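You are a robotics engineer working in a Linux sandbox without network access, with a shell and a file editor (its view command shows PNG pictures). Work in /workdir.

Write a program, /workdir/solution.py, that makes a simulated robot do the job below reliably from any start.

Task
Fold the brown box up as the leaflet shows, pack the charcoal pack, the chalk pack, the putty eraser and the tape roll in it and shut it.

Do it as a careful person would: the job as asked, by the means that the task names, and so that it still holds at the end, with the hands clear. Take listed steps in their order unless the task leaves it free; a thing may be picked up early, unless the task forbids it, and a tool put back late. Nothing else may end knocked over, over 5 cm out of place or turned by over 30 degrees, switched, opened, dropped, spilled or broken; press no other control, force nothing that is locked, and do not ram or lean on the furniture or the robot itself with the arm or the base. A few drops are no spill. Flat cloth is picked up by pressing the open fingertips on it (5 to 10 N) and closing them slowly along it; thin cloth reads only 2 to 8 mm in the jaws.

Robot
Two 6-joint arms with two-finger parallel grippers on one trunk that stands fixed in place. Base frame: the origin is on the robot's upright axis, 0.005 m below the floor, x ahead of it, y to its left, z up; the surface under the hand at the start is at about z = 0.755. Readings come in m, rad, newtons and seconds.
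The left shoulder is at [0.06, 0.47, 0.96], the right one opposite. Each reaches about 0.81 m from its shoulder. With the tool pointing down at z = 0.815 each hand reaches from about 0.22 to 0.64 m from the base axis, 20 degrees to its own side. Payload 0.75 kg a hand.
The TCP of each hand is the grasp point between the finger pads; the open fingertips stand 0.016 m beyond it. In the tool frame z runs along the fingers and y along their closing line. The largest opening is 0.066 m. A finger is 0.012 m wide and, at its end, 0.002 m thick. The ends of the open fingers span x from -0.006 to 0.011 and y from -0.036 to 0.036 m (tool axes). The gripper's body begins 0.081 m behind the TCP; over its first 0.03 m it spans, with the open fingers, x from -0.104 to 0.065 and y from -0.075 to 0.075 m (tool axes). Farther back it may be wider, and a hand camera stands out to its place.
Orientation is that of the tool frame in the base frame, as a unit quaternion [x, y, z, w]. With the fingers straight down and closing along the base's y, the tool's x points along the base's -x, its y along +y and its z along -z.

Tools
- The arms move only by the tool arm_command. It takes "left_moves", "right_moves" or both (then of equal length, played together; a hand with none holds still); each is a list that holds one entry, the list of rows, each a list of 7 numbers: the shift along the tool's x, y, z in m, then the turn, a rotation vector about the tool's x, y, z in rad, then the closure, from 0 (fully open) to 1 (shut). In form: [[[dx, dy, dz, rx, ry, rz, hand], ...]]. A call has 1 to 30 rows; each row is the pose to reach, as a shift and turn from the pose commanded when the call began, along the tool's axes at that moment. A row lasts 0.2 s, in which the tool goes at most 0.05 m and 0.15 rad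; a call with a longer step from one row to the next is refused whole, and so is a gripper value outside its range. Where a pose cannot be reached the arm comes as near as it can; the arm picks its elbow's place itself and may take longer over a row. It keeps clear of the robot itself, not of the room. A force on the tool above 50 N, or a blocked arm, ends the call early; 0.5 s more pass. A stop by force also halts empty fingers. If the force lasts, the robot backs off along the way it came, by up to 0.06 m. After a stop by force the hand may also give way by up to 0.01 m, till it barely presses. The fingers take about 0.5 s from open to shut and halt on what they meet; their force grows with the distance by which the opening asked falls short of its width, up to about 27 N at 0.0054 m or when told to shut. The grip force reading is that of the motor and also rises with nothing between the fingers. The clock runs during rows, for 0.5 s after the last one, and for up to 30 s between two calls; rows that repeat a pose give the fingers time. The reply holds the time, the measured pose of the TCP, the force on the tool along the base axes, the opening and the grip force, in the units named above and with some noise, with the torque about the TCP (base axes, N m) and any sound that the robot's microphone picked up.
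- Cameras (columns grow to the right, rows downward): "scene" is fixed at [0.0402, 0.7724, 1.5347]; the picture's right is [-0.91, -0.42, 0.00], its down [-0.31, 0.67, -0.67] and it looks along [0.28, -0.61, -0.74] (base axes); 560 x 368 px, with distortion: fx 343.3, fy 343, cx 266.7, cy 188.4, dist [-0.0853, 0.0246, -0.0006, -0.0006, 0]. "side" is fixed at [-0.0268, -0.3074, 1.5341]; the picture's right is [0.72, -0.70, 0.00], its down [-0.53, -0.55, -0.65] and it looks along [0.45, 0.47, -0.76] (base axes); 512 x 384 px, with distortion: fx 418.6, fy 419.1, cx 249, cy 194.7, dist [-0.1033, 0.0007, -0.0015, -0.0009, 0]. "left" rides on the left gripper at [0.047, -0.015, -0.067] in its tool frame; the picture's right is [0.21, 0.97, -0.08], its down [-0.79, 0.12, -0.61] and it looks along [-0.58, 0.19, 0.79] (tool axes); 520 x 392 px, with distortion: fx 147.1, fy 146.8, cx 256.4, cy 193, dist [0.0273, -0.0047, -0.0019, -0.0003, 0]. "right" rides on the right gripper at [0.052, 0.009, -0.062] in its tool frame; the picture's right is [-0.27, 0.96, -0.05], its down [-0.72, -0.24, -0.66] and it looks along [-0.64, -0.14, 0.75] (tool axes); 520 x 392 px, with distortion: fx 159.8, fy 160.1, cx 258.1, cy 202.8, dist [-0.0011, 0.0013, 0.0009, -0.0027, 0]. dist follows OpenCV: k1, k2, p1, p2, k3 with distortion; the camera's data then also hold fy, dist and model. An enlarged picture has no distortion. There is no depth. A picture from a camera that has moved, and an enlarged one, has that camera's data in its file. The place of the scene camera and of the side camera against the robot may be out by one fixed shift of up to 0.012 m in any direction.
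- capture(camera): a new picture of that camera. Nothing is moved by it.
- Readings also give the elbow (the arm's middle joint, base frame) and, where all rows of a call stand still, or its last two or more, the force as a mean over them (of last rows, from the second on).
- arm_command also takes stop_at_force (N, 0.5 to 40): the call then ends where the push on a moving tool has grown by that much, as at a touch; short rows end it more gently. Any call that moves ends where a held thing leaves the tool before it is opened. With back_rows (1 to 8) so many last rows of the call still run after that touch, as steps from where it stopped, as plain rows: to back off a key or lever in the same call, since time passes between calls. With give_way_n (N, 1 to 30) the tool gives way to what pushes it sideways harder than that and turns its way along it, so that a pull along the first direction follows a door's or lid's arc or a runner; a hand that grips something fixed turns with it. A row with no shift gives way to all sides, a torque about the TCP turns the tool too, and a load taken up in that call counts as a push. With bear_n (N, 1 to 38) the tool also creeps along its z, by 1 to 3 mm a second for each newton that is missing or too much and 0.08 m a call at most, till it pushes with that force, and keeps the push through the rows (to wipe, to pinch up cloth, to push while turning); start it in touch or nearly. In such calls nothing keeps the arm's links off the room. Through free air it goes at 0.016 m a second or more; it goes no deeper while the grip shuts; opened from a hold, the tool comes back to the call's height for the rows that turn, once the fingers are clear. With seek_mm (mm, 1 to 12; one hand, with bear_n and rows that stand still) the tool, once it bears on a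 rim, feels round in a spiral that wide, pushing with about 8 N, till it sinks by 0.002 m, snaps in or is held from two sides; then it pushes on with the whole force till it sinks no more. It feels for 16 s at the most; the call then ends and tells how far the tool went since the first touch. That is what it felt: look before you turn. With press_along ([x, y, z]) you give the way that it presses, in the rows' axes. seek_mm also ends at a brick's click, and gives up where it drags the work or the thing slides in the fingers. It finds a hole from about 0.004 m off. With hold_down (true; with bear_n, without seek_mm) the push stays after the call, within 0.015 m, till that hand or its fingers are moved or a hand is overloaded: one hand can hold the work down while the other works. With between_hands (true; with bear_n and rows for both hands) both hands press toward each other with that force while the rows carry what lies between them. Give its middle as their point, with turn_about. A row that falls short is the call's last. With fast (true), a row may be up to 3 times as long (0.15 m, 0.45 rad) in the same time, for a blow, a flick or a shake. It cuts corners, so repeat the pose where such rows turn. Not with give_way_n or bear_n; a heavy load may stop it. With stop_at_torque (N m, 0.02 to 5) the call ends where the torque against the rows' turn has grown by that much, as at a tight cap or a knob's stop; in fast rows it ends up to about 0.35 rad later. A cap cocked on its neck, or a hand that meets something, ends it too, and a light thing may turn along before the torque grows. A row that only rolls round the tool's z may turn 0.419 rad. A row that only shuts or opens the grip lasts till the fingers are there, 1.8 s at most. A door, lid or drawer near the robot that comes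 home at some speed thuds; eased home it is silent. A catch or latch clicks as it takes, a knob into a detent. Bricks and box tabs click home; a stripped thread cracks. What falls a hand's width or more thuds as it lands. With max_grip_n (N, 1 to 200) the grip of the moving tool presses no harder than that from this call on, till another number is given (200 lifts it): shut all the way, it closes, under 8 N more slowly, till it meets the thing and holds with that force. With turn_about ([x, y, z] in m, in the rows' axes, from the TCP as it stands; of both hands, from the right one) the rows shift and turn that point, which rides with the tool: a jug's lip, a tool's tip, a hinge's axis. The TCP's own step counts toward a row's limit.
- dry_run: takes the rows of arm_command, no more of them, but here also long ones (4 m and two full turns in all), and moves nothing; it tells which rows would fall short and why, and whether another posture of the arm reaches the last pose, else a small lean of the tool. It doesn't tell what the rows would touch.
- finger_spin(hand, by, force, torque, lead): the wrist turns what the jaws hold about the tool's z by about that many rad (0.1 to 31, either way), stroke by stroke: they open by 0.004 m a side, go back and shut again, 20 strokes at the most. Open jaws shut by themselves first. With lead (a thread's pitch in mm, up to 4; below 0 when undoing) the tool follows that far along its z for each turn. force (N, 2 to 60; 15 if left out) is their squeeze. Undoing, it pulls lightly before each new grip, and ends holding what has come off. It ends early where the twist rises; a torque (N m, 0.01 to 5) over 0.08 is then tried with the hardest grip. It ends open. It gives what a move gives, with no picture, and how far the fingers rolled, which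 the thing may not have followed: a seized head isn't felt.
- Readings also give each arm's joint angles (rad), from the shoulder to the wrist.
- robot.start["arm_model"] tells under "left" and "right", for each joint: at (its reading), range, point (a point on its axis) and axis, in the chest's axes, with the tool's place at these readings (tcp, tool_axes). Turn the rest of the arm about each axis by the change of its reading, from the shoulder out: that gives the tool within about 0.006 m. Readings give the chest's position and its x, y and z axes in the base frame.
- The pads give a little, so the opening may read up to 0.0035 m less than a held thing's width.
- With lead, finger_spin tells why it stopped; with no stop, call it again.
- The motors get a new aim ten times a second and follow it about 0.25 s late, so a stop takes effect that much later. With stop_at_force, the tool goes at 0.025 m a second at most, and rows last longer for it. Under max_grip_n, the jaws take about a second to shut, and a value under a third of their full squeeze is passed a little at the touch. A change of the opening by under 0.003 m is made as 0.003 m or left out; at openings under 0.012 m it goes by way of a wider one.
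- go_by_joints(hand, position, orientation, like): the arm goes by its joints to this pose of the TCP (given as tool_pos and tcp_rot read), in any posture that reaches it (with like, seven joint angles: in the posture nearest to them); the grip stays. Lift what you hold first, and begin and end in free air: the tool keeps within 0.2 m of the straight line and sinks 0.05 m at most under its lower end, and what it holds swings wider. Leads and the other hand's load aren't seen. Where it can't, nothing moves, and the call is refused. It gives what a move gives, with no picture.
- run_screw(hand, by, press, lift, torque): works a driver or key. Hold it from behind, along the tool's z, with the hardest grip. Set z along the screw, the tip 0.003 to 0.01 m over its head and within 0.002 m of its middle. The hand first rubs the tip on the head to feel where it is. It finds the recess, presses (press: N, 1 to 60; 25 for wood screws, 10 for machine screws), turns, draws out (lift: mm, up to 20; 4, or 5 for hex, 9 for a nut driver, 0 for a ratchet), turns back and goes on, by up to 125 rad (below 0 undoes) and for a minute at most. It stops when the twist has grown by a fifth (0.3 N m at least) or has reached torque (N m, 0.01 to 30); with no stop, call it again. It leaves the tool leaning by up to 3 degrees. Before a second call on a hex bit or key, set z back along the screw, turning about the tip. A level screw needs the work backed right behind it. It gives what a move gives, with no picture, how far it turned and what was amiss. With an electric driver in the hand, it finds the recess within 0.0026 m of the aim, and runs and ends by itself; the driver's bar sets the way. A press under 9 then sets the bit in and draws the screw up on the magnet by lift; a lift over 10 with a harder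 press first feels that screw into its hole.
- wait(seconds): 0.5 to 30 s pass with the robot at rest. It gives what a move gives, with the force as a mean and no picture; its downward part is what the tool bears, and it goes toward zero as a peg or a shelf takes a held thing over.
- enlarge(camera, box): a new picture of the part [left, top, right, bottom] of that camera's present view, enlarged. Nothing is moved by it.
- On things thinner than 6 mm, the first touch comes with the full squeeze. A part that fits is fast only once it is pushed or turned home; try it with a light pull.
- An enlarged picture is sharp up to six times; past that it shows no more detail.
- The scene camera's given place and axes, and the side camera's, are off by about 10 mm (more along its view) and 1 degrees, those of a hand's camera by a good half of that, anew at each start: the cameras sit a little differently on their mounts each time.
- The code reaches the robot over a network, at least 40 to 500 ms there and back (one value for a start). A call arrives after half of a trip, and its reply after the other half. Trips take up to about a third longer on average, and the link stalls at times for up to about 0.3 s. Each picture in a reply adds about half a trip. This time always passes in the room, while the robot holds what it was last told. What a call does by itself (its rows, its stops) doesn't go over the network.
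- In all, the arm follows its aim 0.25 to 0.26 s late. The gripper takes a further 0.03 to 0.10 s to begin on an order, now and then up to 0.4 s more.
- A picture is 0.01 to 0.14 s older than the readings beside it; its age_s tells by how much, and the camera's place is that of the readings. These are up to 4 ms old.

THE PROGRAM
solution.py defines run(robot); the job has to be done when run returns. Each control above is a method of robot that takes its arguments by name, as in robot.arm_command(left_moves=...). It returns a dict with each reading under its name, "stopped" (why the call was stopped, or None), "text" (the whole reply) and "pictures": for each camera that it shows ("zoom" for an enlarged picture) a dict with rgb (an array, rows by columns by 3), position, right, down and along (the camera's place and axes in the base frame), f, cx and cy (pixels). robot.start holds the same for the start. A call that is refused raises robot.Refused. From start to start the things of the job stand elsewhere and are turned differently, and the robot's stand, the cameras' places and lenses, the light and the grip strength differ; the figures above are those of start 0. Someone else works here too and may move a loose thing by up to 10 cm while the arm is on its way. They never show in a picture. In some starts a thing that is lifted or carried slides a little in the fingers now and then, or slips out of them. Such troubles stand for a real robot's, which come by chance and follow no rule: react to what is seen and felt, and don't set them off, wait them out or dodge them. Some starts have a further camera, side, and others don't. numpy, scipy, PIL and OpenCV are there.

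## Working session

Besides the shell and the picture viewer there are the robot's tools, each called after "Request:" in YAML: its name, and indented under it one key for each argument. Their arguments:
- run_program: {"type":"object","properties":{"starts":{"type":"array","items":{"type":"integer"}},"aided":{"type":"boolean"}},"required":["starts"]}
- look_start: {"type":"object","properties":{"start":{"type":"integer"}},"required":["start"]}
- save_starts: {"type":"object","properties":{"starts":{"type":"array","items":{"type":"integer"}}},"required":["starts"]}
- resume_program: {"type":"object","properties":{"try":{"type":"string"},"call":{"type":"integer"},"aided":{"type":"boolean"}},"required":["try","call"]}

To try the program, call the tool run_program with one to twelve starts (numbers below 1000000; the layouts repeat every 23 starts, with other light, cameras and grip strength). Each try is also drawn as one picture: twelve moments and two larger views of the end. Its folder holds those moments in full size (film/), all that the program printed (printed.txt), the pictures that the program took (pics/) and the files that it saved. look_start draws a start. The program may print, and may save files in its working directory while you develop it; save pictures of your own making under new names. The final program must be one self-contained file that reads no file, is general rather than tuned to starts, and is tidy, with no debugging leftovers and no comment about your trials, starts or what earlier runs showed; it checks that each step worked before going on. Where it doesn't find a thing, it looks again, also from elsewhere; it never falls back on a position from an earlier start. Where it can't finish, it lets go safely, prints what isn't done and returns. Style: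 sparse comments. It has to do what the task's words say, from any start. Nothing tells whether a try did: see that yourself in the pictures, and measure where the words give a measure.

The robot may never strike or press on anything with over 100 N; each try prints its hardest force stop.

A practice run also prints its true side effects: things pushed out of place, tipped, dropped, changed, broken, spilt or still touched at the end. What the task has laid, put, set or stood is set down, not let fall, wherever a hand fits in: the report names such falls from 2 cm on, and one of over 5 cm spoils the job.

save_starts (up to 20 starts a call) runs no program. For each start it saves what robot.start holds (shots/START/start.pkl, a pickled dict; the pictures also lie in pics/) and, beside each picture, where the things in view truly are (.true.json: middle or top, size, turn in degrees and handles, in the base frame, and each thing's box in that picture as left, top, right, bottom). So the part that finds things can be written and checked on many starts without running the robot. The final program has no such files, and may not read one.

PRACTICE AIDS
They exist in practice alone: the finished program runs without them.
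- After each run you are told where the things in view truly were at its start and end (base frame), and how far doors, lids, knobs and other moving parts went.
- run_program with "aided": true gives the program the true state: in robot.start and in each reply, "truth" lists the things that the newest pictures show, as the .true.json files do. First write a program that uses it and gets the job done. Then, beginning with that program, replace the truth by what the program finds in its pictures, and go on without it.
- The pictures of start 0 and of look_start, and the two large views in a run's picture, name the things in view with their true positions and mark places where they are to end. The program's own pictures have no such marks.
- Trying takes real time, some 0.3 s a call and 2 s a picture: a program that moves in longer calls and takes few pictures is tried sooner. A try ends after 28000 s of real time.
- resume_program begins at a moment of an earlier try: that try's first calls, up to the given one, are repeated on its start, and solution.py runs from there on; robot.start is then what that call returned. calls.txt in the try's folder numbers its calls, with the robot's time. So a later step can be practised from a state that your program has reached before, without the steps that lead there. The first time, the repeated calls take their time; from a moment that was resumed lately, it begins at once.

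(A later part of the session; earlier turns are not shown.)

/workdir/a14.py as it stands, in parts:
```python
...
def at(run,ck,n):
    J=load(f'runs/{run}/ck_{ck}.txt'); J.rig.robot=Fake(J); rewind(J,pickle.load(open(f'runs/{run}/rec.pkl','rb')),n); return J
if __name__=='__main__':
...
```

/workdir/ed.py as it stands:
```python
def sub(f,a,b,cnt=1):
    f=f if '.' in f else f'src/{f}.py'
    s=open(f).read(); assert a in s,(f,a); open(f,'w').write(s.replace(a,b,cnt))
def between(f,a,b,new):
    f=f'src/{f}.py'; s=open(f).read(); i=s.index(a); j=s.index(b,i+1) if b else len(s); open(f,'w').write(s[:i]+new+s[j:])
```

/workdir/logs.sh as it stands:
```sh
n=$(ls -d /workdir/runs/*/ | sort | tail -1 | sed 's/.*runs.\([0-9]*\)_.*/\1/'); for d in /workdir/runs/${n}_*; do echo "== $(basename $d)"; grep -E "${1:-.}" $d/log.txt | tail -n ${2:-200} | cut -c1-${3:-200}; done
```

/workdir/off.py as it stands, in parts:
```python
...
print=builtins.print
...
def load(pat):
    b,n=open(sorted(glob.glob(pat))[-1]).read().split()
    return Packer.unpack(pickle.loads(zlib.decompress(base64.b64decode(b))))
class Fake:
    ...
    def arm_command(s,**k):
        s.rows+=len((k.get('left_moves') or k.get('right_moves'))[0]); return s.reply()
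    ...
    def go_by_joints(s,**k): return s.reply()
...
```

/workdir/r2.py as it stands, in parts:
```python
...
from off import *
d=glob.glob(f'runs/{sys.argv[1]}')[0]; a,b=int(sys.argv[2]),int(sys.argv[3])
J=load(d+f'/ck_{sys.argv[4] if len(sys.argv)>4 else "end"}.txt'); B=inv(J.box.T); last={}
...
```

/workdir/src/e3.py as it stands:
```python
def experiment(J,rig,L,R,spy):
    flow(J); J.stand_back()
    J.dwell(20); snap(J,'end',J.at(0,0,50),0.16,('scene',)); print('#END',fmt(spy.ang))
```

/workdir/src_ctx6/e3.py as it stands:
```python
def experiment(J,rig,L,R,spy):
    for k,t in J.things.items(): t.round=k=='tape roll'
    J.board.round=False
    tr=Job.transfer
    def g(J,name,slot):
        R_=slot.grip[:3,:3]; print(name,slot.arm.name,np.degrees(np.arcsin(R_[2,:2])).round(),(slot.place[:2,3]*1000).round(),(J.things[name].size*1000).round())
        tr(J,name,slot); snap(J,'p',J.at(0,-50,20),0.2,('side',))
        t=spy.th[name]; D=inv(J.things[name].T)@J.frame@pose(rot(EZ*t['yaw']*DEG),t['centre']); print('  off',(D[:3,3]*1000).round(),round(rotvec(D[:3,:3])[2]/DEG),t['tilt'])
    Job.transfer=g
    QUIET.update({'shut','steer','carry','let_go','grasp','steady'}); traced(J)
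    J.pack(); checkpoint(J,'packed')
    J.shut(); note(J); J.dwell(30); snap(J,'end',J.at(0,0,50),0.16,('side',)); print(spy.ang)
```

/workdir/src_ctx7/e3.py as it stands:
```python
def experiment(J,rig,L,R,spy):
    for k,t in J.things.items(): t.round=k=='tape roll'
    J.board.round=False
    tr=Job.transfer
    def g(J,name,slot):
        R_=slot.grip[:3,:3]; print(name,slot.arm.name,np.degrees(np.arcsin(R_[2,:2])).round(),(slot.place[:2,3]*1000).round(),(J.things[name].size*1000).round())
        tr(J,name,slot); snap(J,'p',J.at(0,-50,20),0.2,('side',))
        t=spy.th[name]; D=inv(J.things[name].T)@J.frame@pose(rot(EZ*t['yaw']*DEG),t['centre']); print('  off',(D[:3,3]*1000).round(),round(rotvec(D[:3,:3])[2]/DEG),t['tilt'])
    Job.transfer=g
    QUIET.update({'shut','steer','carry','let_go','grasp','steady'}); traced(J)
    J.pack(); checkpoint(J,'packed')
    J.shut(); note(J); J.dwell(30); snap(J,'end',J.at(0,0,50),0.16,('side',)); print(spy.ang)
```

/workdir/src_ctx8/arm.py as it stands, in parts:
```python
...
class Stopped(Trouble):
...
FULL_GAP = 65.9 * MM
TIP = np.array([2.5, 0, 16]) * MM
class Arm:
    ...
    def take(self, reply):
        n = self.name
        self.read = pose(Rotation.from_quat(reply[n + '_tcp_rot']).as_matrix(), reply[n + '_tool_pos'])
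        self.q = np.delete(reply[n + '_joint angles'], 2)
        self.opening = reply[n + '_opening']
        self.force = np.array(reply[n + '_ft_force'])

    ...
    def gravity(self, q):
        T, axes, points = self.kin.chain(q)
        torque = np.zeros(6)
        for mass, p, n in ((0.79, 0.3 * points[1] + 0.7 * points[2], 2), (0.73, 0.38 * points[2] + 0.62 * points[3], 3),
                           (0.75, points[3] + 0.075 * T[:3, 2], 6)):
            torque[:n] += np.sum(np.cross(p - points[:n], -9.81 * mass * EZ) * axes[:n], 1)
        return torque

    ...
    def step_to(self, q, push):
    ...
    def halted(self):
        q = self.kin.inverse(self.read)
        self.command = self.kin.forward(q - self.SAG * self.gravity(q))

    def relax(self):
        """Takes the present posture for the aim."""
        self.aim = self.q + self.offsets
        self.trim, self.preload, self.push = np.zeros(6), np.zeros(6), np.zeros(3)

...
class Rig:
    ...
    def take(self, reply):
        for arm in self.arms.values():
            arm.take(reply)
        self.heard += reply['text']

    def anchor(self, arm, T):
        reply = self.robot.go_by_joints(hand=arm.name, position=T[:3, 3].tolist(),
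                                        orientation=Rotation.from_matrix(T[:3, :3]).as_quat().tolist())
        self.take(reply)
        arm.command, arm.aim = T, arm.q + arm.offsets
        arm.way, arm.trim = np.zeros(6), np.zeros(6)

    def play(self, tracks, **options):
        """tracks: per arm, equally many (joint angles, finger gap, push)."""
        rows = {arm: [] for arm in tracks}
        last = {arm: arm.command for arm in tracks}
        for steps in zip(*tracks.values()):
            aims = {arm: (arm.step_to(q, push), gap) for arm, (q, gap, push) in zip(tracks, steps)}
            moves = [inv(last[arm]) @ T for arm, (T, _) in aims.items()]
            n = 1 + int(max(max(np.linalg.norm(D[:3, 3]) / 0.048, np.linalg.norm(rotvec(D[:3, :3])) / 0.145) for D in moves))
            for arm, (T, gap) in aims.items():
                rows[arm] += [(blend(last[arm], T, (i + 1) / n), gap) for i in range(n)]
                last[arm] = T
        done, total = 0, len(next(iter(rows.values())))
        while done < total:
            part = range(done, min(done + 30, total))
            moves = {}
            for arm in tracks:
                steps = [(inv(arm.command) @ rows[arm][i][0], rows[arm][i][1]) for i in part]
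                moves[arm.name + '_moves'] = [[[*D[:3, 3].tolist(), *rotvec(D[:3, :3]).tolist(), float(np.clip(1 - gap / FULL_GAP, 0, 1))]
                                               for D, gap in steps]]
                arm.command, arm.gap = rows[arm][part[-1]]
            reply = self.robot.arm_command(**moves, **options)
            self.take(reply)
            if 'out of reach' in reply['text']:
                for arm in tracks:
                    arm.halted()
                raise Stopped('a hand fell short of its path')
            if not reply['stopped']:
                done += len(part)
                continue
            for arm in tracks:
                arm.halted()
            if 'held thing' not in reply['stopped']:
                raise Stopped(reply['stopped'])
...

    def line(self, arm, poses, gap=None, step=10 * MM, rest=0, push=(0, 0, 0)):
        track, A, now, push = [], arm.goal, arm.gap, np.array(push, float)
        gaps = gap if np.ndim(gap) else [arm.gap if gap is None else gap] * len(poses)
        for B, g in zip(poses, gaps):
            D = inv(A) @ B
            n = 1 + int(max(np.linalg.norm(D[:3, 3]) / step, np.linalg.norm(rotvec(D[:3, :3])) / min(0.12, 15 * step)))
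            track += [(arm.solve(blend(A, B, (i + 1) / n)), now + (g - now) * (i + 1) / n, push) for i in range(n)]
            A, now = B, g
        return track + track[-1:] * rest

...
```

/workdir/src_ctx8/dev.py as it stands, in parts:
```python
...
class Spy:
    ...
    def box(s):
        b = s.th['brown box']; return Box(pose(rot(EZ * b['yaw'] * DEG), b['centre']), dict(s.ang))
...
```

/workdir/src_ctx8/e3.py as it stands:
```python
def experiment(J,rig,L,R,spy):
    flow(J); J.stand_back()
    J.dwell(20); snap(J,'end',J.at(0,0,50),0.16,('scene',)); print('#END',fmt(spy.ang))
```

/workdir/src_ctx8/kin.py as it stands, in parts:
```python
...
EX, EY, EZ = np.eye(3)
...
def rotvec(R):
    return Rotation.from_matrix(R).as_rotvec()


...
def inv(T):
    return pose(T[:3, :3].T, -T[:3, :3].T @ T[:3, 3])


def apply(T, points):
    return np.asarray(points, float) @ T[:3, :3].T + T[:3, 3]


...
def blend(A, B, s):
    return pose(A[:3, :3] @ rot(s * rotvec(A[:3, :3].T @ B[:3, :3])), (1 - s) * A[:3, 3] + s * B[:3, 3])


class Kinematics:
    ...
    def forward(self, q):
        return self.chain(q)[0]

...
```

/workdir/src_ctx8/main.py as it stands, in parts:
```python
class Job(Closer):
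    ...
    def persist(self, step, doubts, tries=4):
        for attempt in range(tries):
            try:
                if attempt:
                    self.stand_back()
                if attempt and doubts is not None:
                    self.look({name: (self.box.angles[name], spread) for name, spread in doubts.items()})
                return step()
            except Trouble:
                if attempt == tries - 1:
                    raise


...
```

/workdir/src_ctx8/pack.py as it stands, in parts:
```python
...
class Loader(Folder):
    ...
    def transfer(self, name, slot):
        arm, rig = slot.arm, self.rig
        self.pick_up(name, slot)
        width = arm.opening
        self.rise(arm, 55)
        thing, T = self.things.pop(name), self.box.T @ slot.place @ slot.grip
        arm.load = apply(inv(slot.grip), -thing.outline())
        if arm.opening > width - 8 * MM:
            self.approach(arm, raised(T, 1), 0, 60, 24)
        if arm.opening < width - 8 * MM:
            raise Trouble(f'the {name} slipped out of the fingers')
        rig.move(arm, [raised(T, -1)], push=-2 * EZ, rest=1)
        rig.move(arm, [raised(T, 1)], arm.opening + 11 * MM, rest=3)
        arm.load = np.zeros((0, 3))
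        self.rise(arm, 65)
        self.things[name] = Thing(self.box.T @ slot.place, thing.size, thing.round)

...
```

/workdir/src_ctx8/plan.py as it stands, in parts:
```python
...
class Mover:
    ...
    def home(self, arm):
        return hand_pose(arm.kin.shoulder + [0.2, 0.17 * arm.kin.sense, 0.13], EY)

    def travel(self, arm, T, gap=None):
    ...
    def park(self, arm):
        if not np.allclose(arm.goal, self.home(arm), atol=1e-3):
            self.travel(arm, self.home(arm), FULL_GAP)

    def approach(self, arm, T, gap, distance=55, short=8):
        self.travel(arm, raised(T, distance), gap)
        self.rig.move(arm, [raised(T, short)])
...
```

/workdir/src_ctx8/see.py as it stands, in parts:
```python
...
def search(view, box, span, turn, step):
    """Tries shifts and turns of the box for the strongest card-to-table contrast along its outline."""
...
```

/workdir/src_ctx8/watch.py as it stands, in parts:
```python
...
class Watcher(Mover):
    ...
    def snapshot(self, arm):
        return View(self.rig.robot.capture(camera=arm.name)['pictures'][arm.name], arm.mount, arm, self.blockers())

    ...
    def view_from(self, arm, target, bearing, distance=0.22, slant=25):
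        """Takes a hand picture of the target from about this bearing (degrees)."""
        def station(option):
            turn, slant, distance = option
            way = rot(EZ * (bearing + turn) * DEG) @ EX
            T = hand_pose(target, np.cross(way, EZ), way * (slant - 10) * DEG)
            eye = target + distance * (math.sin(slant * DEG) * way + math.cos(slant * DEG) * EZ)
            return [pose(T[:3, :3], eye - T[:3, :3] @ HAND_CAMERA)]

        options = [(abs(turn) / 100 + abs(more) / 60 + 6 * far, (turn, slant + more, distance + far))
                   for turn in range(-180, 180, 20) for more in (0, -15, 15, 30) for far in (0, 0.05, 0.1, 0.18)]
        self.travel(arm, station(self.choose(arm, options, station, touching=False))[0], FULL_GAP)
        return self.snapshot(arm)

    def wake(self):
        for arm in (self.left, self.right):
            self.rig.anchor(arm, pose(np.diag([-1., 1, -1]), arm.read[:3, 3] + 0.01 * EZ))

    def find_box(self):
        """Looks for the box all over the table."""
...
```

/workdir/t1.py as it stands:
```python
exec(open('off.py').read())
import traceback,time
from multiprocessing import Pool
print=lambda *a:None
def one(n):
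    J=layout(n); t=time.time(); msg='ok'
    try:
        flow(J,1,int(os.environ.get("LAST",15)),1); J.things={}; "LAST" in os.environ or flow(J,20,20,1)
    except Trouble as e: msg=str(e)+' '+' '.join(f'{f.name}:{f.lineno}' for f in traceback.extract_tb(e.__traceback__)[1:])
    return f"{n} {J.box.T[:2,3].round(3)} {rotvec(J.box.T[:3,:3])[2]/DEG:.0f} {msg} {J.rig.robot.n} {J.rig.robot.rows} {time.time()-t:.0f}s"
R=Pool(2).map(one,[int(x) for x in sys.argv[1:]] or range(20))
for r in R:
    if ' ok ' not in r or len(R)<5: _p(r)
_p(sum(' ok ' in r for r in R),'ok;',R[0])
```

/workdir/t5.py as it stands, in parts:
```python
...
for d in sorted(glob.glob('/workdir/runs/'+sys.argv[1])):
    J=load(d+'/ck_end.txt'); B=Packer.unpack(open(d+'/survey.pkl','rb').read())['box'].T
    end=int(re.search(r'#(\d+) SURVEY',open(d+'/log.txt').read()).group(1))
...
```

```bash
cd /workdir && cat > a17.py <<'E'
from off import *
d=glob.glob(f'runs/{sys.argv[1]}')[0]; a,b=int(sys.argv[2]),int(sys.argv[3])
J=load(d+'/ck_end.txt'); B=inv(J.box.T)
for n,cmd,r in pickle.load(open(d+'/rec.pkl','rb')):
    if not a<=n<=b: continue
    o=[]
    for arm in J.rig.arms.values():
        arm.take(r); c=cmd[arm.name]
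        o.append(f"{arm.name[0]} z{(apply(B@arm.tool,TIP)*1000)[2]:.1f} lag{(B[:3,:3]@(c-arm.read)[:3,3]*1000).round().astype(int).tolist()} F{(B[:3,:3]@arm.force).round().astype(int).tolist()}".replace(', ',','))
    print(n,' '.join(o), (r['stopped'] or '')[:32])
E
python3 a17.py 063_start1 330 346
```

```text
330 l z1.3 lag[-9,7,-11] F[11,-6,24] r z76.7 lag[2,5,9] F[-6,-14,6] 
331 l z1.3 lag[-9,7,-11] F[11,-7,23] r z42.4 lag[1,6,10] F[-6,-14,9] 
332 l z1.1 lag[-9,6,-11] F[2,-2,4] r z41.2 lag[0,4,9] F[0,-2,0] stopped in row 11 (right hand): 
333 l z1.1 lag[-9,6,-11] F[1,-1,4] r z40.5 lag[0,4,10] F[-6,-13,10] 
334 l z1.2 lag[-9,6,-11] F[2,-1,3] r z28.5 lag[3,-5,-6] F[4,12,10] 
335 l z64.9 lag[-2,3,25] F[0,1,0] r z28.8 lag[3,-5,-6] F[-5,-10,1] stopped in row 5 (right hand): t
336 l z73.2 lag[6,-2,16] F[6,-4,-8] r z28.9 lag[3,-5,-6] F[-5,-9,1] 
337 l z73.3 lag[3,-3,10] F[-25,20,0] r z28.9 lag[3,-5,-6] F[-5,-10,1] 
338 l z40.7 lag[1,-2,4] F[7,-4,5] r z29.0 lag[3,-5,-6] F[-4,-11,1] 
339 l z40.4 lag[5,-1,9] F[-26,19,2] r z29.0 lag[3,-5,-6] F[-5,-10,2] 
340 l z29.8 lag[3,1,5] F[4,-3,5] r z29.0 lag[3,-5,-6] F[-5,-9,2] 
341 l z22.0 lag[0,-5,2] F[10,-8,2] r z28.5 lag[3,-5,-6] F[-9,-19,0] stopped in row 7 (left hand): th
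342 l z22.1 lag[0,-5,2] F[-6,6,8] r z28.5 lag[3,-5,-6] F[-4,-6,0] 
343 l z18.7 lag[-1,-4,1] F[-20,18,10] r z28.5 lag[3,-5,-6] F[-2,-6,-1] 
344 l z18.2 lag[7,-3,21] F[-15,11,-3] r z28.5 lag[3,-5,-6] F[-2,-6,0] 
345 l z18.5 lag[7,-3,20] F[-1,1,-2] r z59.5 lag[6,2,18] F[1,2,-7] 
346 l z18.5 lag[7,-3,20] F[-1,0,-2] r z108.8 lag[5,-2,10] F[11,25,-4] 
```

```bash
cd /workdir && PYTHONPATH=. python3 - <<'E'
from ed import *
between('arm',"    def anchor(self, arm, T):","    def line(self, arm",'''    def anchor(self, arm, T):
        """Rows are relative to the last command; only this call sets it outright."""
        self.take(self.robot.go_by_joints(hand=arm.name, position=T[:3, 3].tolist(), like=np.insert(arm.q, 2, 0).tolist(),
                                          orientation=Rotation.from_matrix(T[:3, :3]).as_quat().tolist()))
        arm.command, arm.adrift = T, False

    def play(self, tracks, **options):
        """tracks: per arm, equally many (joint angles, finger gap, push)."""
        aims = [{arm: (arm.step_to(q, push), gap) for arm, (q, gap, push) in zip(tracks, steps)} for steps in zip(*tracks.values())]
        while aims:
            aims, options = self.send(aims, options), {}

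    def send(self, aims, options):
        """One call toward these aims (per arm: command and gap); gives those that are left. A stop resets the commands of both arms."""
        rows, last = [], {arm: (arm.command, arm.gap) for arm in self.arms.values()}
        for aim in aims:
            moves = [inv(last[arm][0]) @ T for arm, (T, _) in aim.items()]
            n = 1 + int(max(max(np.linalg.norm(D[:3, 3]) / 0.048, np.linalg.norm(rotvec(D[:3, :3])) / 0.145) for D in moves))
            rows += [{arm: (blend(last[arm][0], T, (i + 1) / n), gap) for arm, (T, gap) in aim.items()} for i in range(n)]
            last |= aim
        part, moves = rows[:30], {}
        for arm in part[0]:
            steps = [(inv(arm.command) @ row[arm][0], row[arm][1]) for row in part]
            moves[arm.name + '_moves'] = [[[*D[:3, 3].tolist(), *rotvec(D[:3, :3]).tolist(), float(np.clip(1 - gap / FULL_GAP, 0, 1))] for D, gap in steps]]
        reply = self.robot.arm_command(**moves, **options)
        self.take(reply)
        for arm, aim in part[-1].items():
            arm.command, arm.gap = aim
        short = 'out of reach' in reply['text']
        for arm in last if reply['stopped'] else part[0] if short else ():
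            arm.halted()
        if short or reply['stopped'] and 'held thing' not in reply['stopped']:
            raise Stopped(reply['stopped'] or 'a hand fell short of its path')
        if not reply['stopped']:
            return rows[30:]
        done = int(re.search(r'row (\\d+)', reply['stopped']).group(1))
        return [last | row for row in rows[min(done, len(rows) - 1):]]

''')
sub('arm',"""        self.command = self.kin.forward(q - self.SAG * self.gravity(q))
""","""        self.command, self.adrift = self.kin.forward(q - self.SAG * self.gravity(q)), True
""")
sub('arm',"    load = np.zeros((0, 3))\n","    load, adrift = np.zeros((0, 3)), False\n")
sub('plan',"""            self.travel(arm, self.home(arm), FULL_GAP)
""","""            self.travel(arm, self.home(arm), FULL_GAP)
        if arm.adrift:
            self.rig.anchor(arm, arm.command)
""")
sub('watch',"""arm.read[:3, 3] + 0.01 * EZ))
""","""arm.read[:3, 3] + 0.01 * EZ))
            arm.relax()
""")
sub('watch',"""        return self.snapshot(arm)

    def wake""","""        if arm.adrift:
            self.rig.anchor(arm, arm.command)
        return self.snapshot(arm)

    def wake""")
E
cat src/pack.py; grep -h -o 'stopped [a-z]* [a-z]* [a-z0-9]*' runs/*/log.txt | sed 's/[0-9]\+/N/' | sort | uniq -c
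```

```text
BEARINGS = np.array([rot(EZ * a * DEG) @ EX for a in range(0, 180, 15)])
Slot = namedtuple('Slot', 'cost arm grip place low high')


def extent(thing, T):
    """Where the thing, placed at T, begins and ends along each of the bearings."""
    half = thing.size[0] / 2 if thing.round else np.abs(BEARINGS @ T[:3, :3]) @ thing.size / 2
    return BEARINGS @ T[:3, 3] - half, BEARINGS @ T[:3, 3] + half


def apart(low, high, other_low, other_high):
    return np.maximum(low - other_high, other_low - high).max(-1)


def width_in(thing, grip):
    across = np.abs(grip[:2, 1])
    skew = 0 if thing.round else math.atan2(across.min(), across.max())
    return thing.size[across.argmax()] / math.cos(skew) + 17 * MM * math.tan(skew)


def grips(thing, skews):
    """Hand poses in the thing's own frame, each with a cost."""
    for turn, skew, pitch, roll in product(range(0, 360, 30 if thing.round else 90), skews, range(-56, 57, 8), (0, 7, -7, 14, -14, 20, -20)):
        R = rot(EZ * (turn + skew) * DEG) @ rot(EY * pitch * DEG) @ rot(EX * roll * DEG) @ np.diag([-1., 1, -1])
        width = width_in(thing, R)
        height = 2.5 * MM + 8.5 * MM * abs(R[2, 0]) + (width / 2 + 5 * MM) * abs(R[2, 1])
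        if width < 60 * MM and width * abs(R[2, 1]) < thing.size[2] - 6 * MM:
            tip = R[:, 2] * [6 * MM, 6 * MM, 0] + EZ * (height - thing.size[2] / 2)
            yield (pitch / 45) ** 2 + (roll / 12) ** 2 + abs(skew) / 10, pose(R, tip - R @ TIP)


class Loader(Folder):
    moves, fresh = (), False

    def extent_in_box(self, name):
        return extent(self.things[name], inv(self.box.T) @ self.things[name].T)

    def packed(self, name):
        low, high = self.extent_in_box(name)
        return (low[[0, 6]] > -81 * MM).all() and (high[[0, 6]] < [81 * MM, 93 * MM]).all()

    def lone_clearance(self, arm):
        other = self.other(arm)
        return self.clearance_test(arm, True, beside=[other.solve(self.home(other))])

    def finger_room(self, name, T):
        """How far to open round a thing, and the room that this leaves between the fingertips and anything else."""
        width = width_in(self.things[name], inv(self.things[name].T) @ T)

        def room(slack):
            tips = apply(T, np.array([(x * MM, f * (width / 2 + slack), 10 * MM) for x in (-6, 2, 11) for f in (-1, 1)]))
            return min([slack] + [t.distance(tips).min() - 4 * MM for k, t in self.things.items() if k != name])

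        slack = max(np.minimum(np.arange(3, 12) * MM, (FULL_GAP - width) / 2), key=room)
        return width + 2 * slack, room(slack)

    def slots(self, name, skews):
        """For places in the box, the best way to bring the thing there in one grip."""
        thing, found, holds = self.things[name], [], []
        tests = {arm: self.lone_clearance(arm) for arm in (self.left, self.right)}
        walls = self.box.frames()[1:], PANEL_LOW[1:], PANEL_HIGH[1:]
        for cost, grip in grips(thing, skews):
            T, gap = thing.T @ grip, width_in(thing, grip) + 10 * MM
            hand = apply(grip, SPHERES[:, :3] + np.outer(SPHERES[:, 4] * gap, EY))
            for arm, test in tests.items():
                ease = self.ease(arm, [T, raised(T, 60)], gap, test)
                if ease > 0 and (solid_distance(*walls, apply(thing.T, hand)) > SPHERES[:, 3]).all():
                    cramped = 0.4 * max(0, 5 - self.finger_room(name, T)[1] / MM)
                    holds.append((cost + cramped - 0.5 * ease, arm, grip, hand, grip[:3, 3] - grip[:3, 2] * arm.kin.HAND, arm.kin.shoulder))
        if not holds:
            return found
        costs, arms, poses, hands, wrists, shoulders = map(np.array, zip(*sorted(holds, key=lambda hold: hold[0])))
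        for u, v, yaw in product(range(-50, 51, 10), range(-58, 73, 10), range(0, 360, 60 if thing.round else 15)):
            place = pose(rot(EZ * yaw * DEG), [u * MM, v * MM, HALF_CARD + thing.size[2] / 2])
            (low, high), there = extent(thing, place), self.box.T @ place
            if low[[0, 6]].min() < -76 * MM or high[0] > 76 * MM or high[6] > 85 * MM:
                continue
            within = np.flatnonzero(np.linalg.norm(apply(there, wrists) - shoulders, axis=1) < 0.592)[:60]
            room = solid_distance(*walls, apply(there, hands[within].reshape(-1, 3))).reshape(-1, len(SPHERES)) - SPHERES[:, 3]
            for i in within[room.min(1) > 3 * MM][:8]:
                if self.ease(arms[i], [there @ poses[i], raised(there @ poses[i], 60)], 0, tests[arms[i]]) > 0.2:
                    found.append(Slot(costs[i], arms[i], poses[i], place, low, high))
                    break
        return found

    def arrange(self, repack):
        """A slot for each thing within reach, well apart from the others. To repack is to move things that are in the way."""
        slots = {}
        for name in self.things:
            stay = [Slot(-3.0, None, None, None, *self.extent_in_box(name))] if self.packed(name) else []
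            moves = [] if stay and not repack else self.slots(name, [0]) or self.slots(name, (12, -12, 24, -24))
            slots |= {name: stay + moves} if stay + moves else {}
        tables = {name: [np.array([s[i] for s in found]) for i in (0, 4, 5)] for name, found in slots.items()}
        best = math.inf, {}
        for _ in range(500):
            plan, shares = {}, {}
            for noise, name in product((2, 0, 0), self.chance.permutation(list(slots))):
                cost, low, high = tables[name]
                crowding = sum(np.maximum(20 - apart(low, high, s.low, s.high) / MM, 0) ** 2 / 40 for k, s in plan.items() if k != name) + 0 * cost
                i = np.argmin(cost + crowding + self.chance.uniform(0, noise, len(cost)))
                plan[name], shares[name] = slots[name][i], cost[i] + crowding[i] / 2
            best = min(best, (sum(shares.values()), plan), key=lambda b: b[0])
        return sorted([(str(name), slot) for name, slot in best[1].items() if slot.arm], key=lambda move: move[1].cost)

    def viable(self, name, slot):
        poses = [T @ slot.grip for T in (self.things[name].T, self.box.T @ slot.place)]
        return (all(self.ease(slot.arm, [T, raised(T, 60)], 0, self.lone_clearance(slot.arm)) > 0 for T in poses)
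                and self.finger_room(name, poses[0])[1] > 0
                and all(apart(slot.low, slot.high, *self.extent_in_box(k)) > 5 * MM for k in self.things if k != name))

    def next_move(self):
        for attempt in range(3):
            self.moves = self.arrange(attempt == 2) if attempt else self.moves
            for i, move in enumerate(self.moves):
                if self.viable(*move):
                    return self.moves.pop(i)
        raise OutOfReach('no hand can bring the remaining things into the box')

    def pick_up(self, name, slot):
        arm, rig, thing = slot.arm, self.rig, self.things[name]
        self.park(self.other(arm))
        self.travel(arm, raised(thing.T @ slot.grip, 55), FULL_GAP)
        seen, clearness = fit_thing([self.snapshot(arm)], name, thing, self.box, 20)
        if clearness < 0.5 or np.linalg.norm((inv(thing.T) @ seen.T)[:3, 3]) > 9 * MM:
            raise Trouble(f'the {name} is no longer there')
        thing.T = blend(thing.T, seen.T, 0.7)
        T, width = thing.T @ slot.grip, width_in(thing, slot.grip)
        gap = self.finger_room(name, T)[0]
        rig.move(arm, [raised(T, 24)], gap, rest=2)
        rig.settle(arm, axes=(1, 1, 0.5))
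        rig.move(arm, [T], step=3 * MM)
        if arm.error()[2] > -8 * MM:
            rig.move(arm, [T], 0, rest=6, max_grip_n=10)
        if arm.gap or not thing.size[:2].min() - 8 * MM < arm.opening < width + 8 * MM:
            rig.move(arm, [T], gap, rest=2)
            raise Trouble(f'the {name} is not in the fingers')

    def transfer(self, name, slot):
        arm, rig = slot.arm, self.rig
        self.pick_up(name, slot)
        width = arm.opening
        self.rise(arm, 55)
        thing, T = self.things.pop(name), self.box.T @ slot.place @ slot.grip
        arm.load = apply(inv(slot.grip), -thing.outline())
        if arm.opening > width - 8 * MM:
            self.approach(arm, raised(T, 1), 0, 60, 24)
        if arm.opening < width - 8 * MM:
            raise Trouble(f'the {name} slipped out of the fingers')
        rig.move(arm, [raised(T, -1)], push=-2 * EZ, rest=1)
        rig.move(arm, [raised(T, 1)], arm.opening + 11 * MM, rest=3)
        arm.load = np.zeros((0, 3))
        self.rise(arm, 65)
        self.things[name] = Thing(self.box.T @ slot.place, thing.size, thing.round)

    def pack(self, count):
        """Goes on until so many of the things lie in the box."""
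        if not any(map(self.packed, self.things)):
            self.bring_to(PACK_STATION)
        for _ in range(5):
            if not self.fresh:
                self.look_for_things()
            self.fresh = sum(map(self.packed, self.things)) >= count
            if self.fresh:
                return
            self.far_limit = max(self.far_limit, *[t.T[0, 3] + 0.05 for t in self.things.values()])
            self.transfer(*self.next_move())
        raise Trouble('the things do not stay in the box')
     47 stopped in row N
```

```bash
cd /workdir && PYTHONPATH=. python3 - <<'E'
from ed import *
sub('arm',"""    def play(self""","""    def refresh(self, arm):
        if arm.adrift:
            with suppress(self.robot.Refused):
                self.anchor(arm, arm.command)

    def play(self""")
sub('plan',"""        if arm.adrift:
            self.rig.anchor(arm, arm.command)
""","""        self.rig.refresh(arm)
""")
sub('watch',"""        if arm.adrift:
            self.rig.anchor(arm, arm.command)
""","""        self.rig.refresh(arm)
""")
sub('main',"            except Trouble:\n","            except (Trouble, self.rig.robot.Refused):\n")
E
python3 build.py src/e3.py; OMP_NUM_THREADS=1 python3 t1.py 0 1
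```

```text
0 [0.405 0.235] 0 a wall of the box is not in the fingers flow:104 persist:1996 f:101 raise_front:1474 grasp:1436 134 1200 3s
1 [0.405 0.235] 0 a wall of the box is not in the fingers flow:104 persist:1996 f:101 raise_front:1474 grasp:1436 136 1193 3s
0 ok; 0 [0.405 0.235] 0 a wall of the box is not in the fingers flow:104 persist:1996 f:101 raise_front:1474 grasp:1436 134 1200 3s
```

Request:
run_program:
  starts: [2,3,4,6]
  aided: true

```text
start 2: the program ran to its end; ended at 2379 s after 896 calls; force stops 0; side effects: none; picture: runs/064_start2/film.png
truly, at the start (base frame, m): brown box middle [0.425, 0.055, 0.745], turned -12.0 degrees; charcoal pack middle [0.48, -0.273, 0.76], turned 85.0 degrees; brown box inside top [0.426, 0.057, 0.746], turned -12.0 degrees; chalk pack middle [0.393, -0.245, 0.76], turned -92.0 degrees; putty eraser middle [0.332, -0.24, 0.759], turned -142.0 degrees; tape roll middle [0.276, -0.197, 0.76], turned 174.0 degrees; brown box left side middle [0.314, 0.078, 0.745], turned to 0.0 degrees (shut 90.0, open 0.0); brown box left front ear middle [0.289, -0.041, 0.745], turned to -0.0 degrees (shut 90.0, open 0.0); brown box front wall middle [0.401, -0.062, 0.745], turned to -0.0 degrees (shut 90.0, open 0.0); brown box wall top middle [0.396, -0.087, 0.745], turned to 0.0 degrees (shut 90.0, open 0.0); brown box inner wall middle [0.391, -0.112, 0.745], turned to 0.0 degrees (shut 90.0, open 0.0); brown box left back ear middle [0.338, 0.194, 0.745], turned to 0.0 degrees (shut 90.0, open 0.0); brown box back wall middle [0.45, 0.172, 0.745], turned to -0.0 degrees (shut 90.0, open 0.0); brown box right side middle [0.537, 0.032, 0.745], turned to 0.0 degrees (shut 90.0, open 0.0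); red drape middle [0.322, -0.421, 0.762], its own corners [[0.293, -0.4, 0.744], [0.235, -0.459, 0.76], [0.382, -0.494, 0.744], [0.361, -0.339, 0.744]], 28% lying open; brown box right front ear middle [0.512, -0.087, 0.745], turned to -0.0 degrees (shut 90.0, open 0.0)
truly, at the end (base frame, m): brown box middle [0.391, 0.009, 0.745], turned 3.0 degrees; charcoal pack middle [0.408, 0.043, 0.755], turned 93.0 degrees; brown box inside top [0.391, 0.011, 0.746], turned 3.0 degrees; chalk pack middle [0.348, 0.048, 0.755], turned -87.0 degrees; putty eraser middle [0.424, -0.046, 0.754], turned -177.0 degrees; tape roll middle [0.355, -0.042, 0.755], turned -118.0 degrees; red drape middle [0.322, -0.421, 0.762], its own corners [[0.293, -0.4, 0.744], [0.235, -0.459, 0.76], [0.382, -0.494, 0.744], [0.361, -0.339, 0.744]], 28% lying open; narrow green board middle [0.378, -0.236, 0.747], turned -105.0 degrees; brown box left back ear middle [0.321, 0.099, 0.768], turned to 89.3 degrees (shut 90.0, open 0.0); brown box wall top middle [0.396, -0.084, 0.79], turned to 82.9 degrees (shut 90.0, open 0.0); brown box left front ear middle [0.333, -0.087, 0.768], turned to 89.6 degrees (shut 90.0, open 0.0); brown box back wall middle [0.387, 0.107, 0.767], turned to 87.3 degrees (shut 90.0, open 0.0); brown box front wall middle [0.396, -0.087, 0.767], turned to 89.4 degrees (shut 90.0, open 0.0); brown box inner wall middle [0.396, -0.08, 0.769], turned to 96.1 degrees (shut 90.0, open 0.0); brown box lid flap middle [0.395, -0.076, 0.768], turned to 85.9 degrees (shut 90.0, open 0.0); brown box right back ear middle [0.453, 0.106, 0.767], turned to 89.4 degrees (shut 90.0, open 0.0)
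truly, parts that move: brown box left side turns from 90 (shut) to 0 (open) degrees: 0 at the start, -0.2 to 132.5 on the way, 89.3 at the end; brown box left front ear turns from 90 (shut) to 0 (open) degrees: -0 at the start, -1.2 to 145.7 on the way, 89.6 at the end; brown box front wall turns from 90 (shut) to 0 (open) degrees: -0 at the start, -2.2 to 90.6 on the way, 89.4 at the end; brown box wall top turns from 90 (shut) to 0 (open) degrees: 0 at the start, 0 to 92.1 on the way, 82.9 at the end; brown box inner wall turns from 90 (shut) to 0 (open) degrees: 0 at the start, 0 to 121 on the way, 96.1 at the end; brown box left back ear turns from 90 (shut) to 0 (open) degrees: 0 at the start, -0.7 to 144.7 on the way, 89.3 at the end; brown box back wall turns from 90 (shut) to 0 (open) degrees: -0 at the start, -2.3 to 90.6 on the way, 87.3 at the end; brown box right side turns from 90 (shut) to 0 (open) degrees: 0 at the start, -0.1 to 137.2 on the way, 89.4 at the end

start 3: the program ran to its end; ended at 2427 s after 1103 calls; force stops 6, the hardest at 88 N; side effects: none; picture: runs/064_start3/film.png
truly, at the start (base frame, m): brown box middle [0.51, 0.186, 0.755], turned -5.0 degrees; charcoal pack middle [0.556, -0.102, 0.769], turned -97.0 degrees; brown box inside top [0.511, 0.187, 0.756], turned -5.0 degrees; chalk pack middle [0.482, -0.124, 0.77], turned -99.0 degrees; putty eraser middle [0.417, -0.101, 0.769], turned -161.0 degrees; tape roll middle [0.329, -0.13, 0.77], turned 32.0 degrees; narrow green board middle [0.458, -0.114, 0.757], turned -83.0 degrees; red drape middle [0.437, -0.332, 0.772], its own corners [[0.405, -0.315, 0.754], [0.357, -0.383, 0.77], [0.509, -0.391, 0.754], [0.461, -0.243, 0.754]],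 29% lying open; brown box inner wall middle [0.495, 0.016, 0.755], turned to 0.0 degrees (shut 90.0, open 0.0); brown box wall top middle [0.497, 0.041, 0.755], turned to -0.0 degrees (shut 90.0, open 0.0); brown box left front ear middle [0.386, 0.075, 0.755], turned to -0.0 degrees (shut 90.0, open 0.0); brown box front wall middle [0.5, 0.067, 0.755], turned to -0.0 degrees (shut 90.0, open 0.0); wooden tray middle [0.634, -0.342, 0.765], turned -92.0 degrees; brown box left side middle [0.397, 0.196, 0.755], turned to 0.0 degrees (shut 90.0, open 0.0); brown box right front ear middle [0.613, 0.054, 0.755], turned to -0.0 degrees (shut 90.0, open 0.0); brown box left back ear middle [0.408, 0.314, 0.755], turned to 0.0 degrees (shut 90.0, open 0.0)
truly, at the end (base frame, m): brown box middle [0.404, 0.047, 0.755], turned 8.0 degrees; charcoal pack middle [0.413, 0.081, 0.765], turned -127.0 degrees; brown box inside top [0.404, 0.049, 0.756], turned 8.0 degrees; chalk pack middle [0.438, 0.022, 0.765], turned -128.0 degrees; putty eraser middle [0.359, -0.008, 0.765], turned -66.0 degrees; tape roll middle [0.347, 0.093, 0.765], turned -91.0 degrees; brown box lid flap middle [0.398, 0.094, 0.977], turned to -7.9 degrees (shut 90.0, open 0.0); brown box left lid wing middle [0.311, 0.105, 0.872], turned to 95.4 degrees (shut 90.0, open 0.0); brown box lid middle [0.393, 0.134, 0.876], turned to 58.8 degrees (shut 90.0, open 0.0); brown box right lid wing middle [0.479, 0.128, 0.872], turned to 98.1 degrees (shut 90.0, open 0.0); red drape middle [0.437, -0.332, 0.772], its own corners [[0.405, -0.315, 0.754], [0.357, -0.383, 0.77], [0.509, -0.391, 0.754], [0.461, -0.243, 0.754]], 29% lying open; brown box left back ear middle [0.326, 0.132, 0.777], turned to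 86.7 degrees (shut 90.0, open 0.0); brown box back wall middle [0.39, 0.156, 0.773], turned to 54.1 degrees (shut 90.0, open 0.0); brown box right back ear middle [0.458, 0.149, 0.777], turned to 86.8 degrees (shut 90.0, open 0.0); brown box left front ear middle [0.354, -0.054, 0.778], turned to 89.6 degrees (shut 90.0, open 0.0); brown box wall top middle [0.417, -0.046, 0.8], turned to 81.8 degrees (shut 90.0, open 0.0)
truly, parts that move: brown box inner wall turns from 90 (shut) to 0 (open) degrees: 0 at the start, 0 to 128.8 on the way, 97.2 at the end; brown box wall top turns from 90 (shut) to 0 (open) degrees: -0 at the start, -0.1 to 90.9 on the way, 81.8 at the end; brown box left front ear turns from 90 (shut) to 0 (open) degrees: -0 at the start, -2.7 to 145.4 on the way, 89.6 at the end; brown box front wall turns from 90 (shut) to 0 (open) degrees: -0 at the start, -3.2 to 90.6 on the way, 89.4 at the end; brown box left side turns from 90 (shut) to 0 (open) degrees: 0 at the start, 0 to 136.7 on the way, 89.4 at the end; brown box right front ear turns from 90 (shut) to 0 (open) degrees: -0 at the start, -4.7 to 146.6 on the way, 89.6 at the end; brown box left back ear turns from 90 (shut) to 0 (open) degrees: 0 at the start, -2.7 to 145.2 on the way, 86.7 at the end; brown box back wall turns from 90 (shut) to 0 (open) degrees: -0 at the start, -1.5 to 90.5 on the way, 54.1 at the end

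start 4: the program ran to its end; ended at 2369 s after 916 calls; force stops 0; side effects: none; picture: runs/064_start4/film.png
truly, at the start (base frame, m): brown box middle [0.434, 0.131, 0.757], turned -9.0 degrees; charcoal pack middle [0.55, -0.155, 0.773], turned -117.0 degrees; brown box inside top [0.434, 0.133, 0.758], turned -9.0 degrees; chalk pack middle [0.491, -0.142, 0.773], turned 78.0 degrees; putty eraser middle [0.386, -0.139, 0.772], turned -176.0 degrees; tape roll middle [0.318, -0.17, 0.773], turned -174.0 degrees; narrow green board middle [0.435, -0.157, 0.759], turned -91.0 degrees; red drape middle [0.413, -0.403, 0.774], its own corners [[0.381, -0.388, 0.756], [0.335, -0.456, 0.773], [0.487, -0.462, 0.756], [0.436, -0.315, 0.756]], 28% lying open; brown box left front ear middle [0.303, 0.028, 0.757], turned to -0.0 degrees (shut 90.0, open 0.0); brown box front wall middle [0.416, 0.013, 0.757], turned to -0.0 degrees (shut 90.0, open 0.0); brown box left side middle [0.321, 0.148, 0.757], turned to 0.0 degrees (shut 90.0, open 0.0); brown box wall top middle [0.412, -0.012, 0.757], turned to -0.0 degrees (shut 90.0, open 0.0); brown box inner wall middle [0.408, -0.037, 0.757], turned to 0.0 degrees (shut 90.0, open 0.0); brown box right front ear middle [0.529, -0.006, 0.757], turned to -0.0 degrees (shut 90.0, open 0.0); brown box left back ear middle [0.339, 0.266, 0.757], turned to 0.0 degrees (shut 90.0, open 0.0); brown box right side middle [0.547, 0.114, 0.757], turned to 0.0 degrees (shut 90.0, open 0.0)
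truly, at the end (base frame, m): brown box middle [0.39, 0.038, 0.757], turned 0.0 degrees; charcoal pack middle [0.369, 0.087, 0.768], turned -165.0 degrees; brown box inside top [0.39, 0.04, 0.758], turned 0.0 degrees; chalk pack middle [0.422, 0.049, 0.768], turned 16.0 degrees; putty eraser middle [0.419, -0.021, 0.767], turned -179.0 degrees; tape roll middle [0.351, -0.011, 0.768], turned 54.0 degrees; brown box left back ear middle [0.323, 0.131, 0.78], turned to 89.4 degrees (shut 90.0, open 0.0); red drape middle [0.413, -0.403, 0.774], its own corners [[0.381, -0.388, 0.756], [0.335, -0.456, 0.773], [0.487, -0.462, 0.756], [0.436, -0.315, 0.756]], 28% lying open; brown box back wall middle [0.389, 0.136, 0.78], turned to 87.3 degrees (shut 90.0, open 0.0); brown box wall top middle [0.39, -0.056, 0.803], turned to 81.9 degrees (shut 90.0, open 0.0); brown box left front ear middle [0.327, -0.056, 0.78], turned to 89.6 degrees (shut 90.0, open 0.0); narrow green board middle [0.435, -0.157, 0.759], turned -91.0 degrees; brown box left lid wing middle [0.305, 0.042, 0.783], turned to 95.9 degrees (shut 90.0, open 0.0); brown box right back ear middle [0.456, 0.132, 0.78], turned to 89.4 degrees (shut 90.0, open 0.0); brown box lid middle [0.39, 0.045, 0.8], turned to 93.9 degrees (shut 90.0, open 0.0); brown box left side middle [0.298, 0.037, 0.78], turned to 89.8 degrees (shut 90.0, open 0.0)
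truly, parts that move: brown box left front ear turns from 90 (shut) to 0 (open) degrees: -0 at the start, -2.8 to 145.1 on the way, 89.6 at the end; brown box front wall turns from 90 (shut) to 0 (open) degrees: -0 at the start, -2 to 90.7 on the way, 89.4 at the end; brown box left side turns from 90 (shut) to 0 (open) degrees: 0 at the start, 0 to 136.4 on the way, 89.8 at the end; brown box wall top turns from 90 (shut) to 0 (open) degrees: -0 at the start, -0 to 90.7 on the way, 81.9 at the end; brown box inner wall turns from 90 (shut) to 0 (open) degrees: 0 at the start, 0 to 129 on the way, 97.1 at the end; brown box right front ear turns from 90 (shut) to 0 (open) degrees: -0 at the start, -4.4 to 145.9 on the way, 89.6 at the end; brown box left back ear turns from 90 (shut) to 0 (open) degrees: 0 at the start, -3 to 144.7 on the way, 89.4 at the end; brown box right side turns from 90 (shut) to 0 (open) degrees: 0 at the start, -0.1 to 137.5 on the way, 89.1 at the end

start 6: the program ran to its end; ended at 2243 s after 1043 calls; force stops 0; side effects: none; picture: runs/064_start6/film.png
truly, at the start (base frame, m): brown box middle [0.417, 0.099, 0.752], turned 24.0 degrees; charcoal pack middle [0.599, -0.155, 0.767], turned 78.0 degrees; brown box inside top [0.416, 0.101, 0.754], turned 24.0 degrees; chalk pack middle [0.49, -0.16, 0.768], turned 119.0 degrees; putty eraser middle [0.409, -0.18, 0.768], turned 42.0 degrees; tape roll middle [0.334, -0.19, 0.768], turned -109.0 degrees; brown box left side middle [0.313, 0.053, 0.752], turned to 0.0 degrees (shut 90.0, open 0.0); brown box left back ear middle [0.265, 0.161, 0.752], turned to 0.0 degrees (shut 90.0, open 0.0); brown box back wall middle [0.368, 0.208, 0.752], turned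 to -0.0 degrees (shut 90.0, open 0.0); brown box left front ear middle [0.363, -0.059, 0.752], turned to -0.0 degrees (shut 90.0, open 0.0); brown box front wall middle [0.466, -0.01, 0.752], turned to -0.0 degrees (shut 90.0, open 0.0); brown box right side middle [0.521, 0.146, 0.752], turned to 0.0 degrees (shut 90.0, open 0.0); brown box left lid wing middle [0.225, 0.272, 0.752], turned to 0.0 degrees (shut 90.0, open 0.0); brown box right back ear middle [0.472, 0.254, 0.752], turned to 0.0 degrees (shut 90.0, open 0.0); brown box lid middle [0.322, 0.312, 0.752], turned to -0.0 degrees (shut 90.0, open 0.0); brown box wall top middle [0.476, -0.033, 0.752], turned to -0.0 degrees (shut 90.0, open 0.0)
truly, at the end (base frame, m): brown box middle [0.398, 0.008, 0.752], turned 0.0 degrees; charcoal pack middle [0.45, 0.038, 0.763], turned 91.0 degrees; brown box inside top [0.398, 0.01, 0.754], turned 0.0 degrees; chalk pack middle [0.367, 0.042, 0.763], turned -1.0 degrees; putty eraser middle [0.416, -0.047, 0.763], turned -1.0 degrees; tape roll middle [0.348, -0.027, 0.763], turned -96.0 degrees; brown box left back ear middle [0.333, 0.102, 0.775], turned to 89.4 degrees (shut 90.0, open 0.0); brown box wall top middle [0.397, -0.085, 0.798], turned to 79.7 degrees (shut 90.0, open 0.0); brown box left front ear middle [0.334, -0.085, 0.775], turned to 89.6 degrees (shut 90.0, open 0.0); red drape middle [0.467, -0.407, 0.77], its own corners [[0.433, -0.393, 0.752], [0.391, -0.465, 0.768], [0.548, -0.463, 0.752], [0.483, -0.316, 0.752]], 29% lying open; brown box back wall middle [0.399, 0.106, 0.775], turned to 87.3 degrees (shut 90.0, open 0.0); brown box front wall middle [0.397, -0.088, 0.775], turned to 89.5 degrees (shut 90.0, open 0.0); brown box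 inner wall middle [0.397, -0.081, 0.777], turned to 99.3 degrees (shut 90.0, open 0.0); narrow green board middle [0.461, -0.178, 0.755], turned -84.0 degrees; brown box lid flap middle [0.397, -0.077, 0.774], turned to 85.5 degrees (shut 90.0, open 0.0); brown box right back ear middle [0.465, 0.101, 0.775], turned to 89.4 degrees (shut 90.0, open 0.0)
truly, parts that move: brown box left side turns from 90 (shut) to 0 (open) degrees: 0 at the start, -0.3 to 137.1 on the way, 89.4 at the end; brown box left back ear turns from 90 (shut) to 0 (open) degrees: 0 at the start, -3.7 to 145.3 on the way, 89.4 at the end; brown box back wall turns from 90 (shut) to 0 (open) degrees: -0 at the start, -0.9 to 90.5 on the way, 87.3 at the end; brown box left front ear turns from 90 (shut) to 0 (open) degrees: -0 at the start, -3.6 to 144 on the way, 89.6 at the end; brown box front wall turns from 90 (shut) to 0 (open) degrees: -0 at the start, -1.3 to 90.6 on the way, 89.5 at the end; brown box right side turns from 90 (shut) to 0 (open) degrees: 0 at the start, -0.1 to 137.7 on the way, 89.4 at the end; brown box left lid wing turns from 90 (shut) to 0 (open) degrees: 0 at the start, 0 to 161.8 on the way, 96.3 at the end; brown box right back ear turns from 90 (shut) to 0 (open) degrees: 0 at the start, -4.6 to 145 on the way, 89.4 at the end
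```

```bash
cd /workdir && ./logs.sh 'TROUBLE|END|heard' 12 170; grep '!' runs/064_start2/log.txt | grep -v 'held thing' | head -3
```

```text
== 064_start2
  #523 ! heard: click, click
#END top=83 s-=89 inner=96 front=89 fe-=90 fe+=90 s+=89 be-=89 be+=89 back=87 flap=86 w-=96 lid=94 w+=97
== 064_start3
#477 TROUBLE 2 a side does not stay up @ raise_side:1376
#670 TROUBLE 7 stopped in row 3 (right hand): the force on the tool passed its limit at 56 N (the readings are from after the stop); the commanded pose is now the measure
  #725 ! heard: click, click | stops so far: 6, the hardest at 88 N
#END top=82 s-=89 inner=97 front=89 fe-=90 s+=90 be-=87 fe+=90 be+=87 back=54 flap=-8 w-=95 lid=59 w+=98
== 064_start4
  #403 ! heard: click, click
#629 TROUBLE 16 the putty eraser slipped out of the fingers @ pack:1870 transfer:1852
#667 TROUBLE 16 the tape roll slipped out of the fingers @ pack:1870 transfer:1852
#726 TROUBLE 17 the charcoal pack is no longer there @ pack:1870 transfer:1844 pick_up:1829
#756 TROUBLE 17 the putty eraser slipped out of the fingers @ pack:1870 transfer:1852
#END top=82 s-=90 inner=97 front=89 fe-=90 fe+=90 s+=89 be-=89 be+=89 back=87 flap=86 w-=96 lid=94 w+=97
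== 064_start6
#361 TROUBLE 1 a side does not stay up @ raise_side:1376
  #680 ! heard: click, click
#END top=80 s-=89 inner=99 front=90 fe-=90 be-=89 s+=89 fe+=90 be+=89 back=87 flap=86 w-=96 lid=94 w+=97
  #523 ! heard: click, click
```

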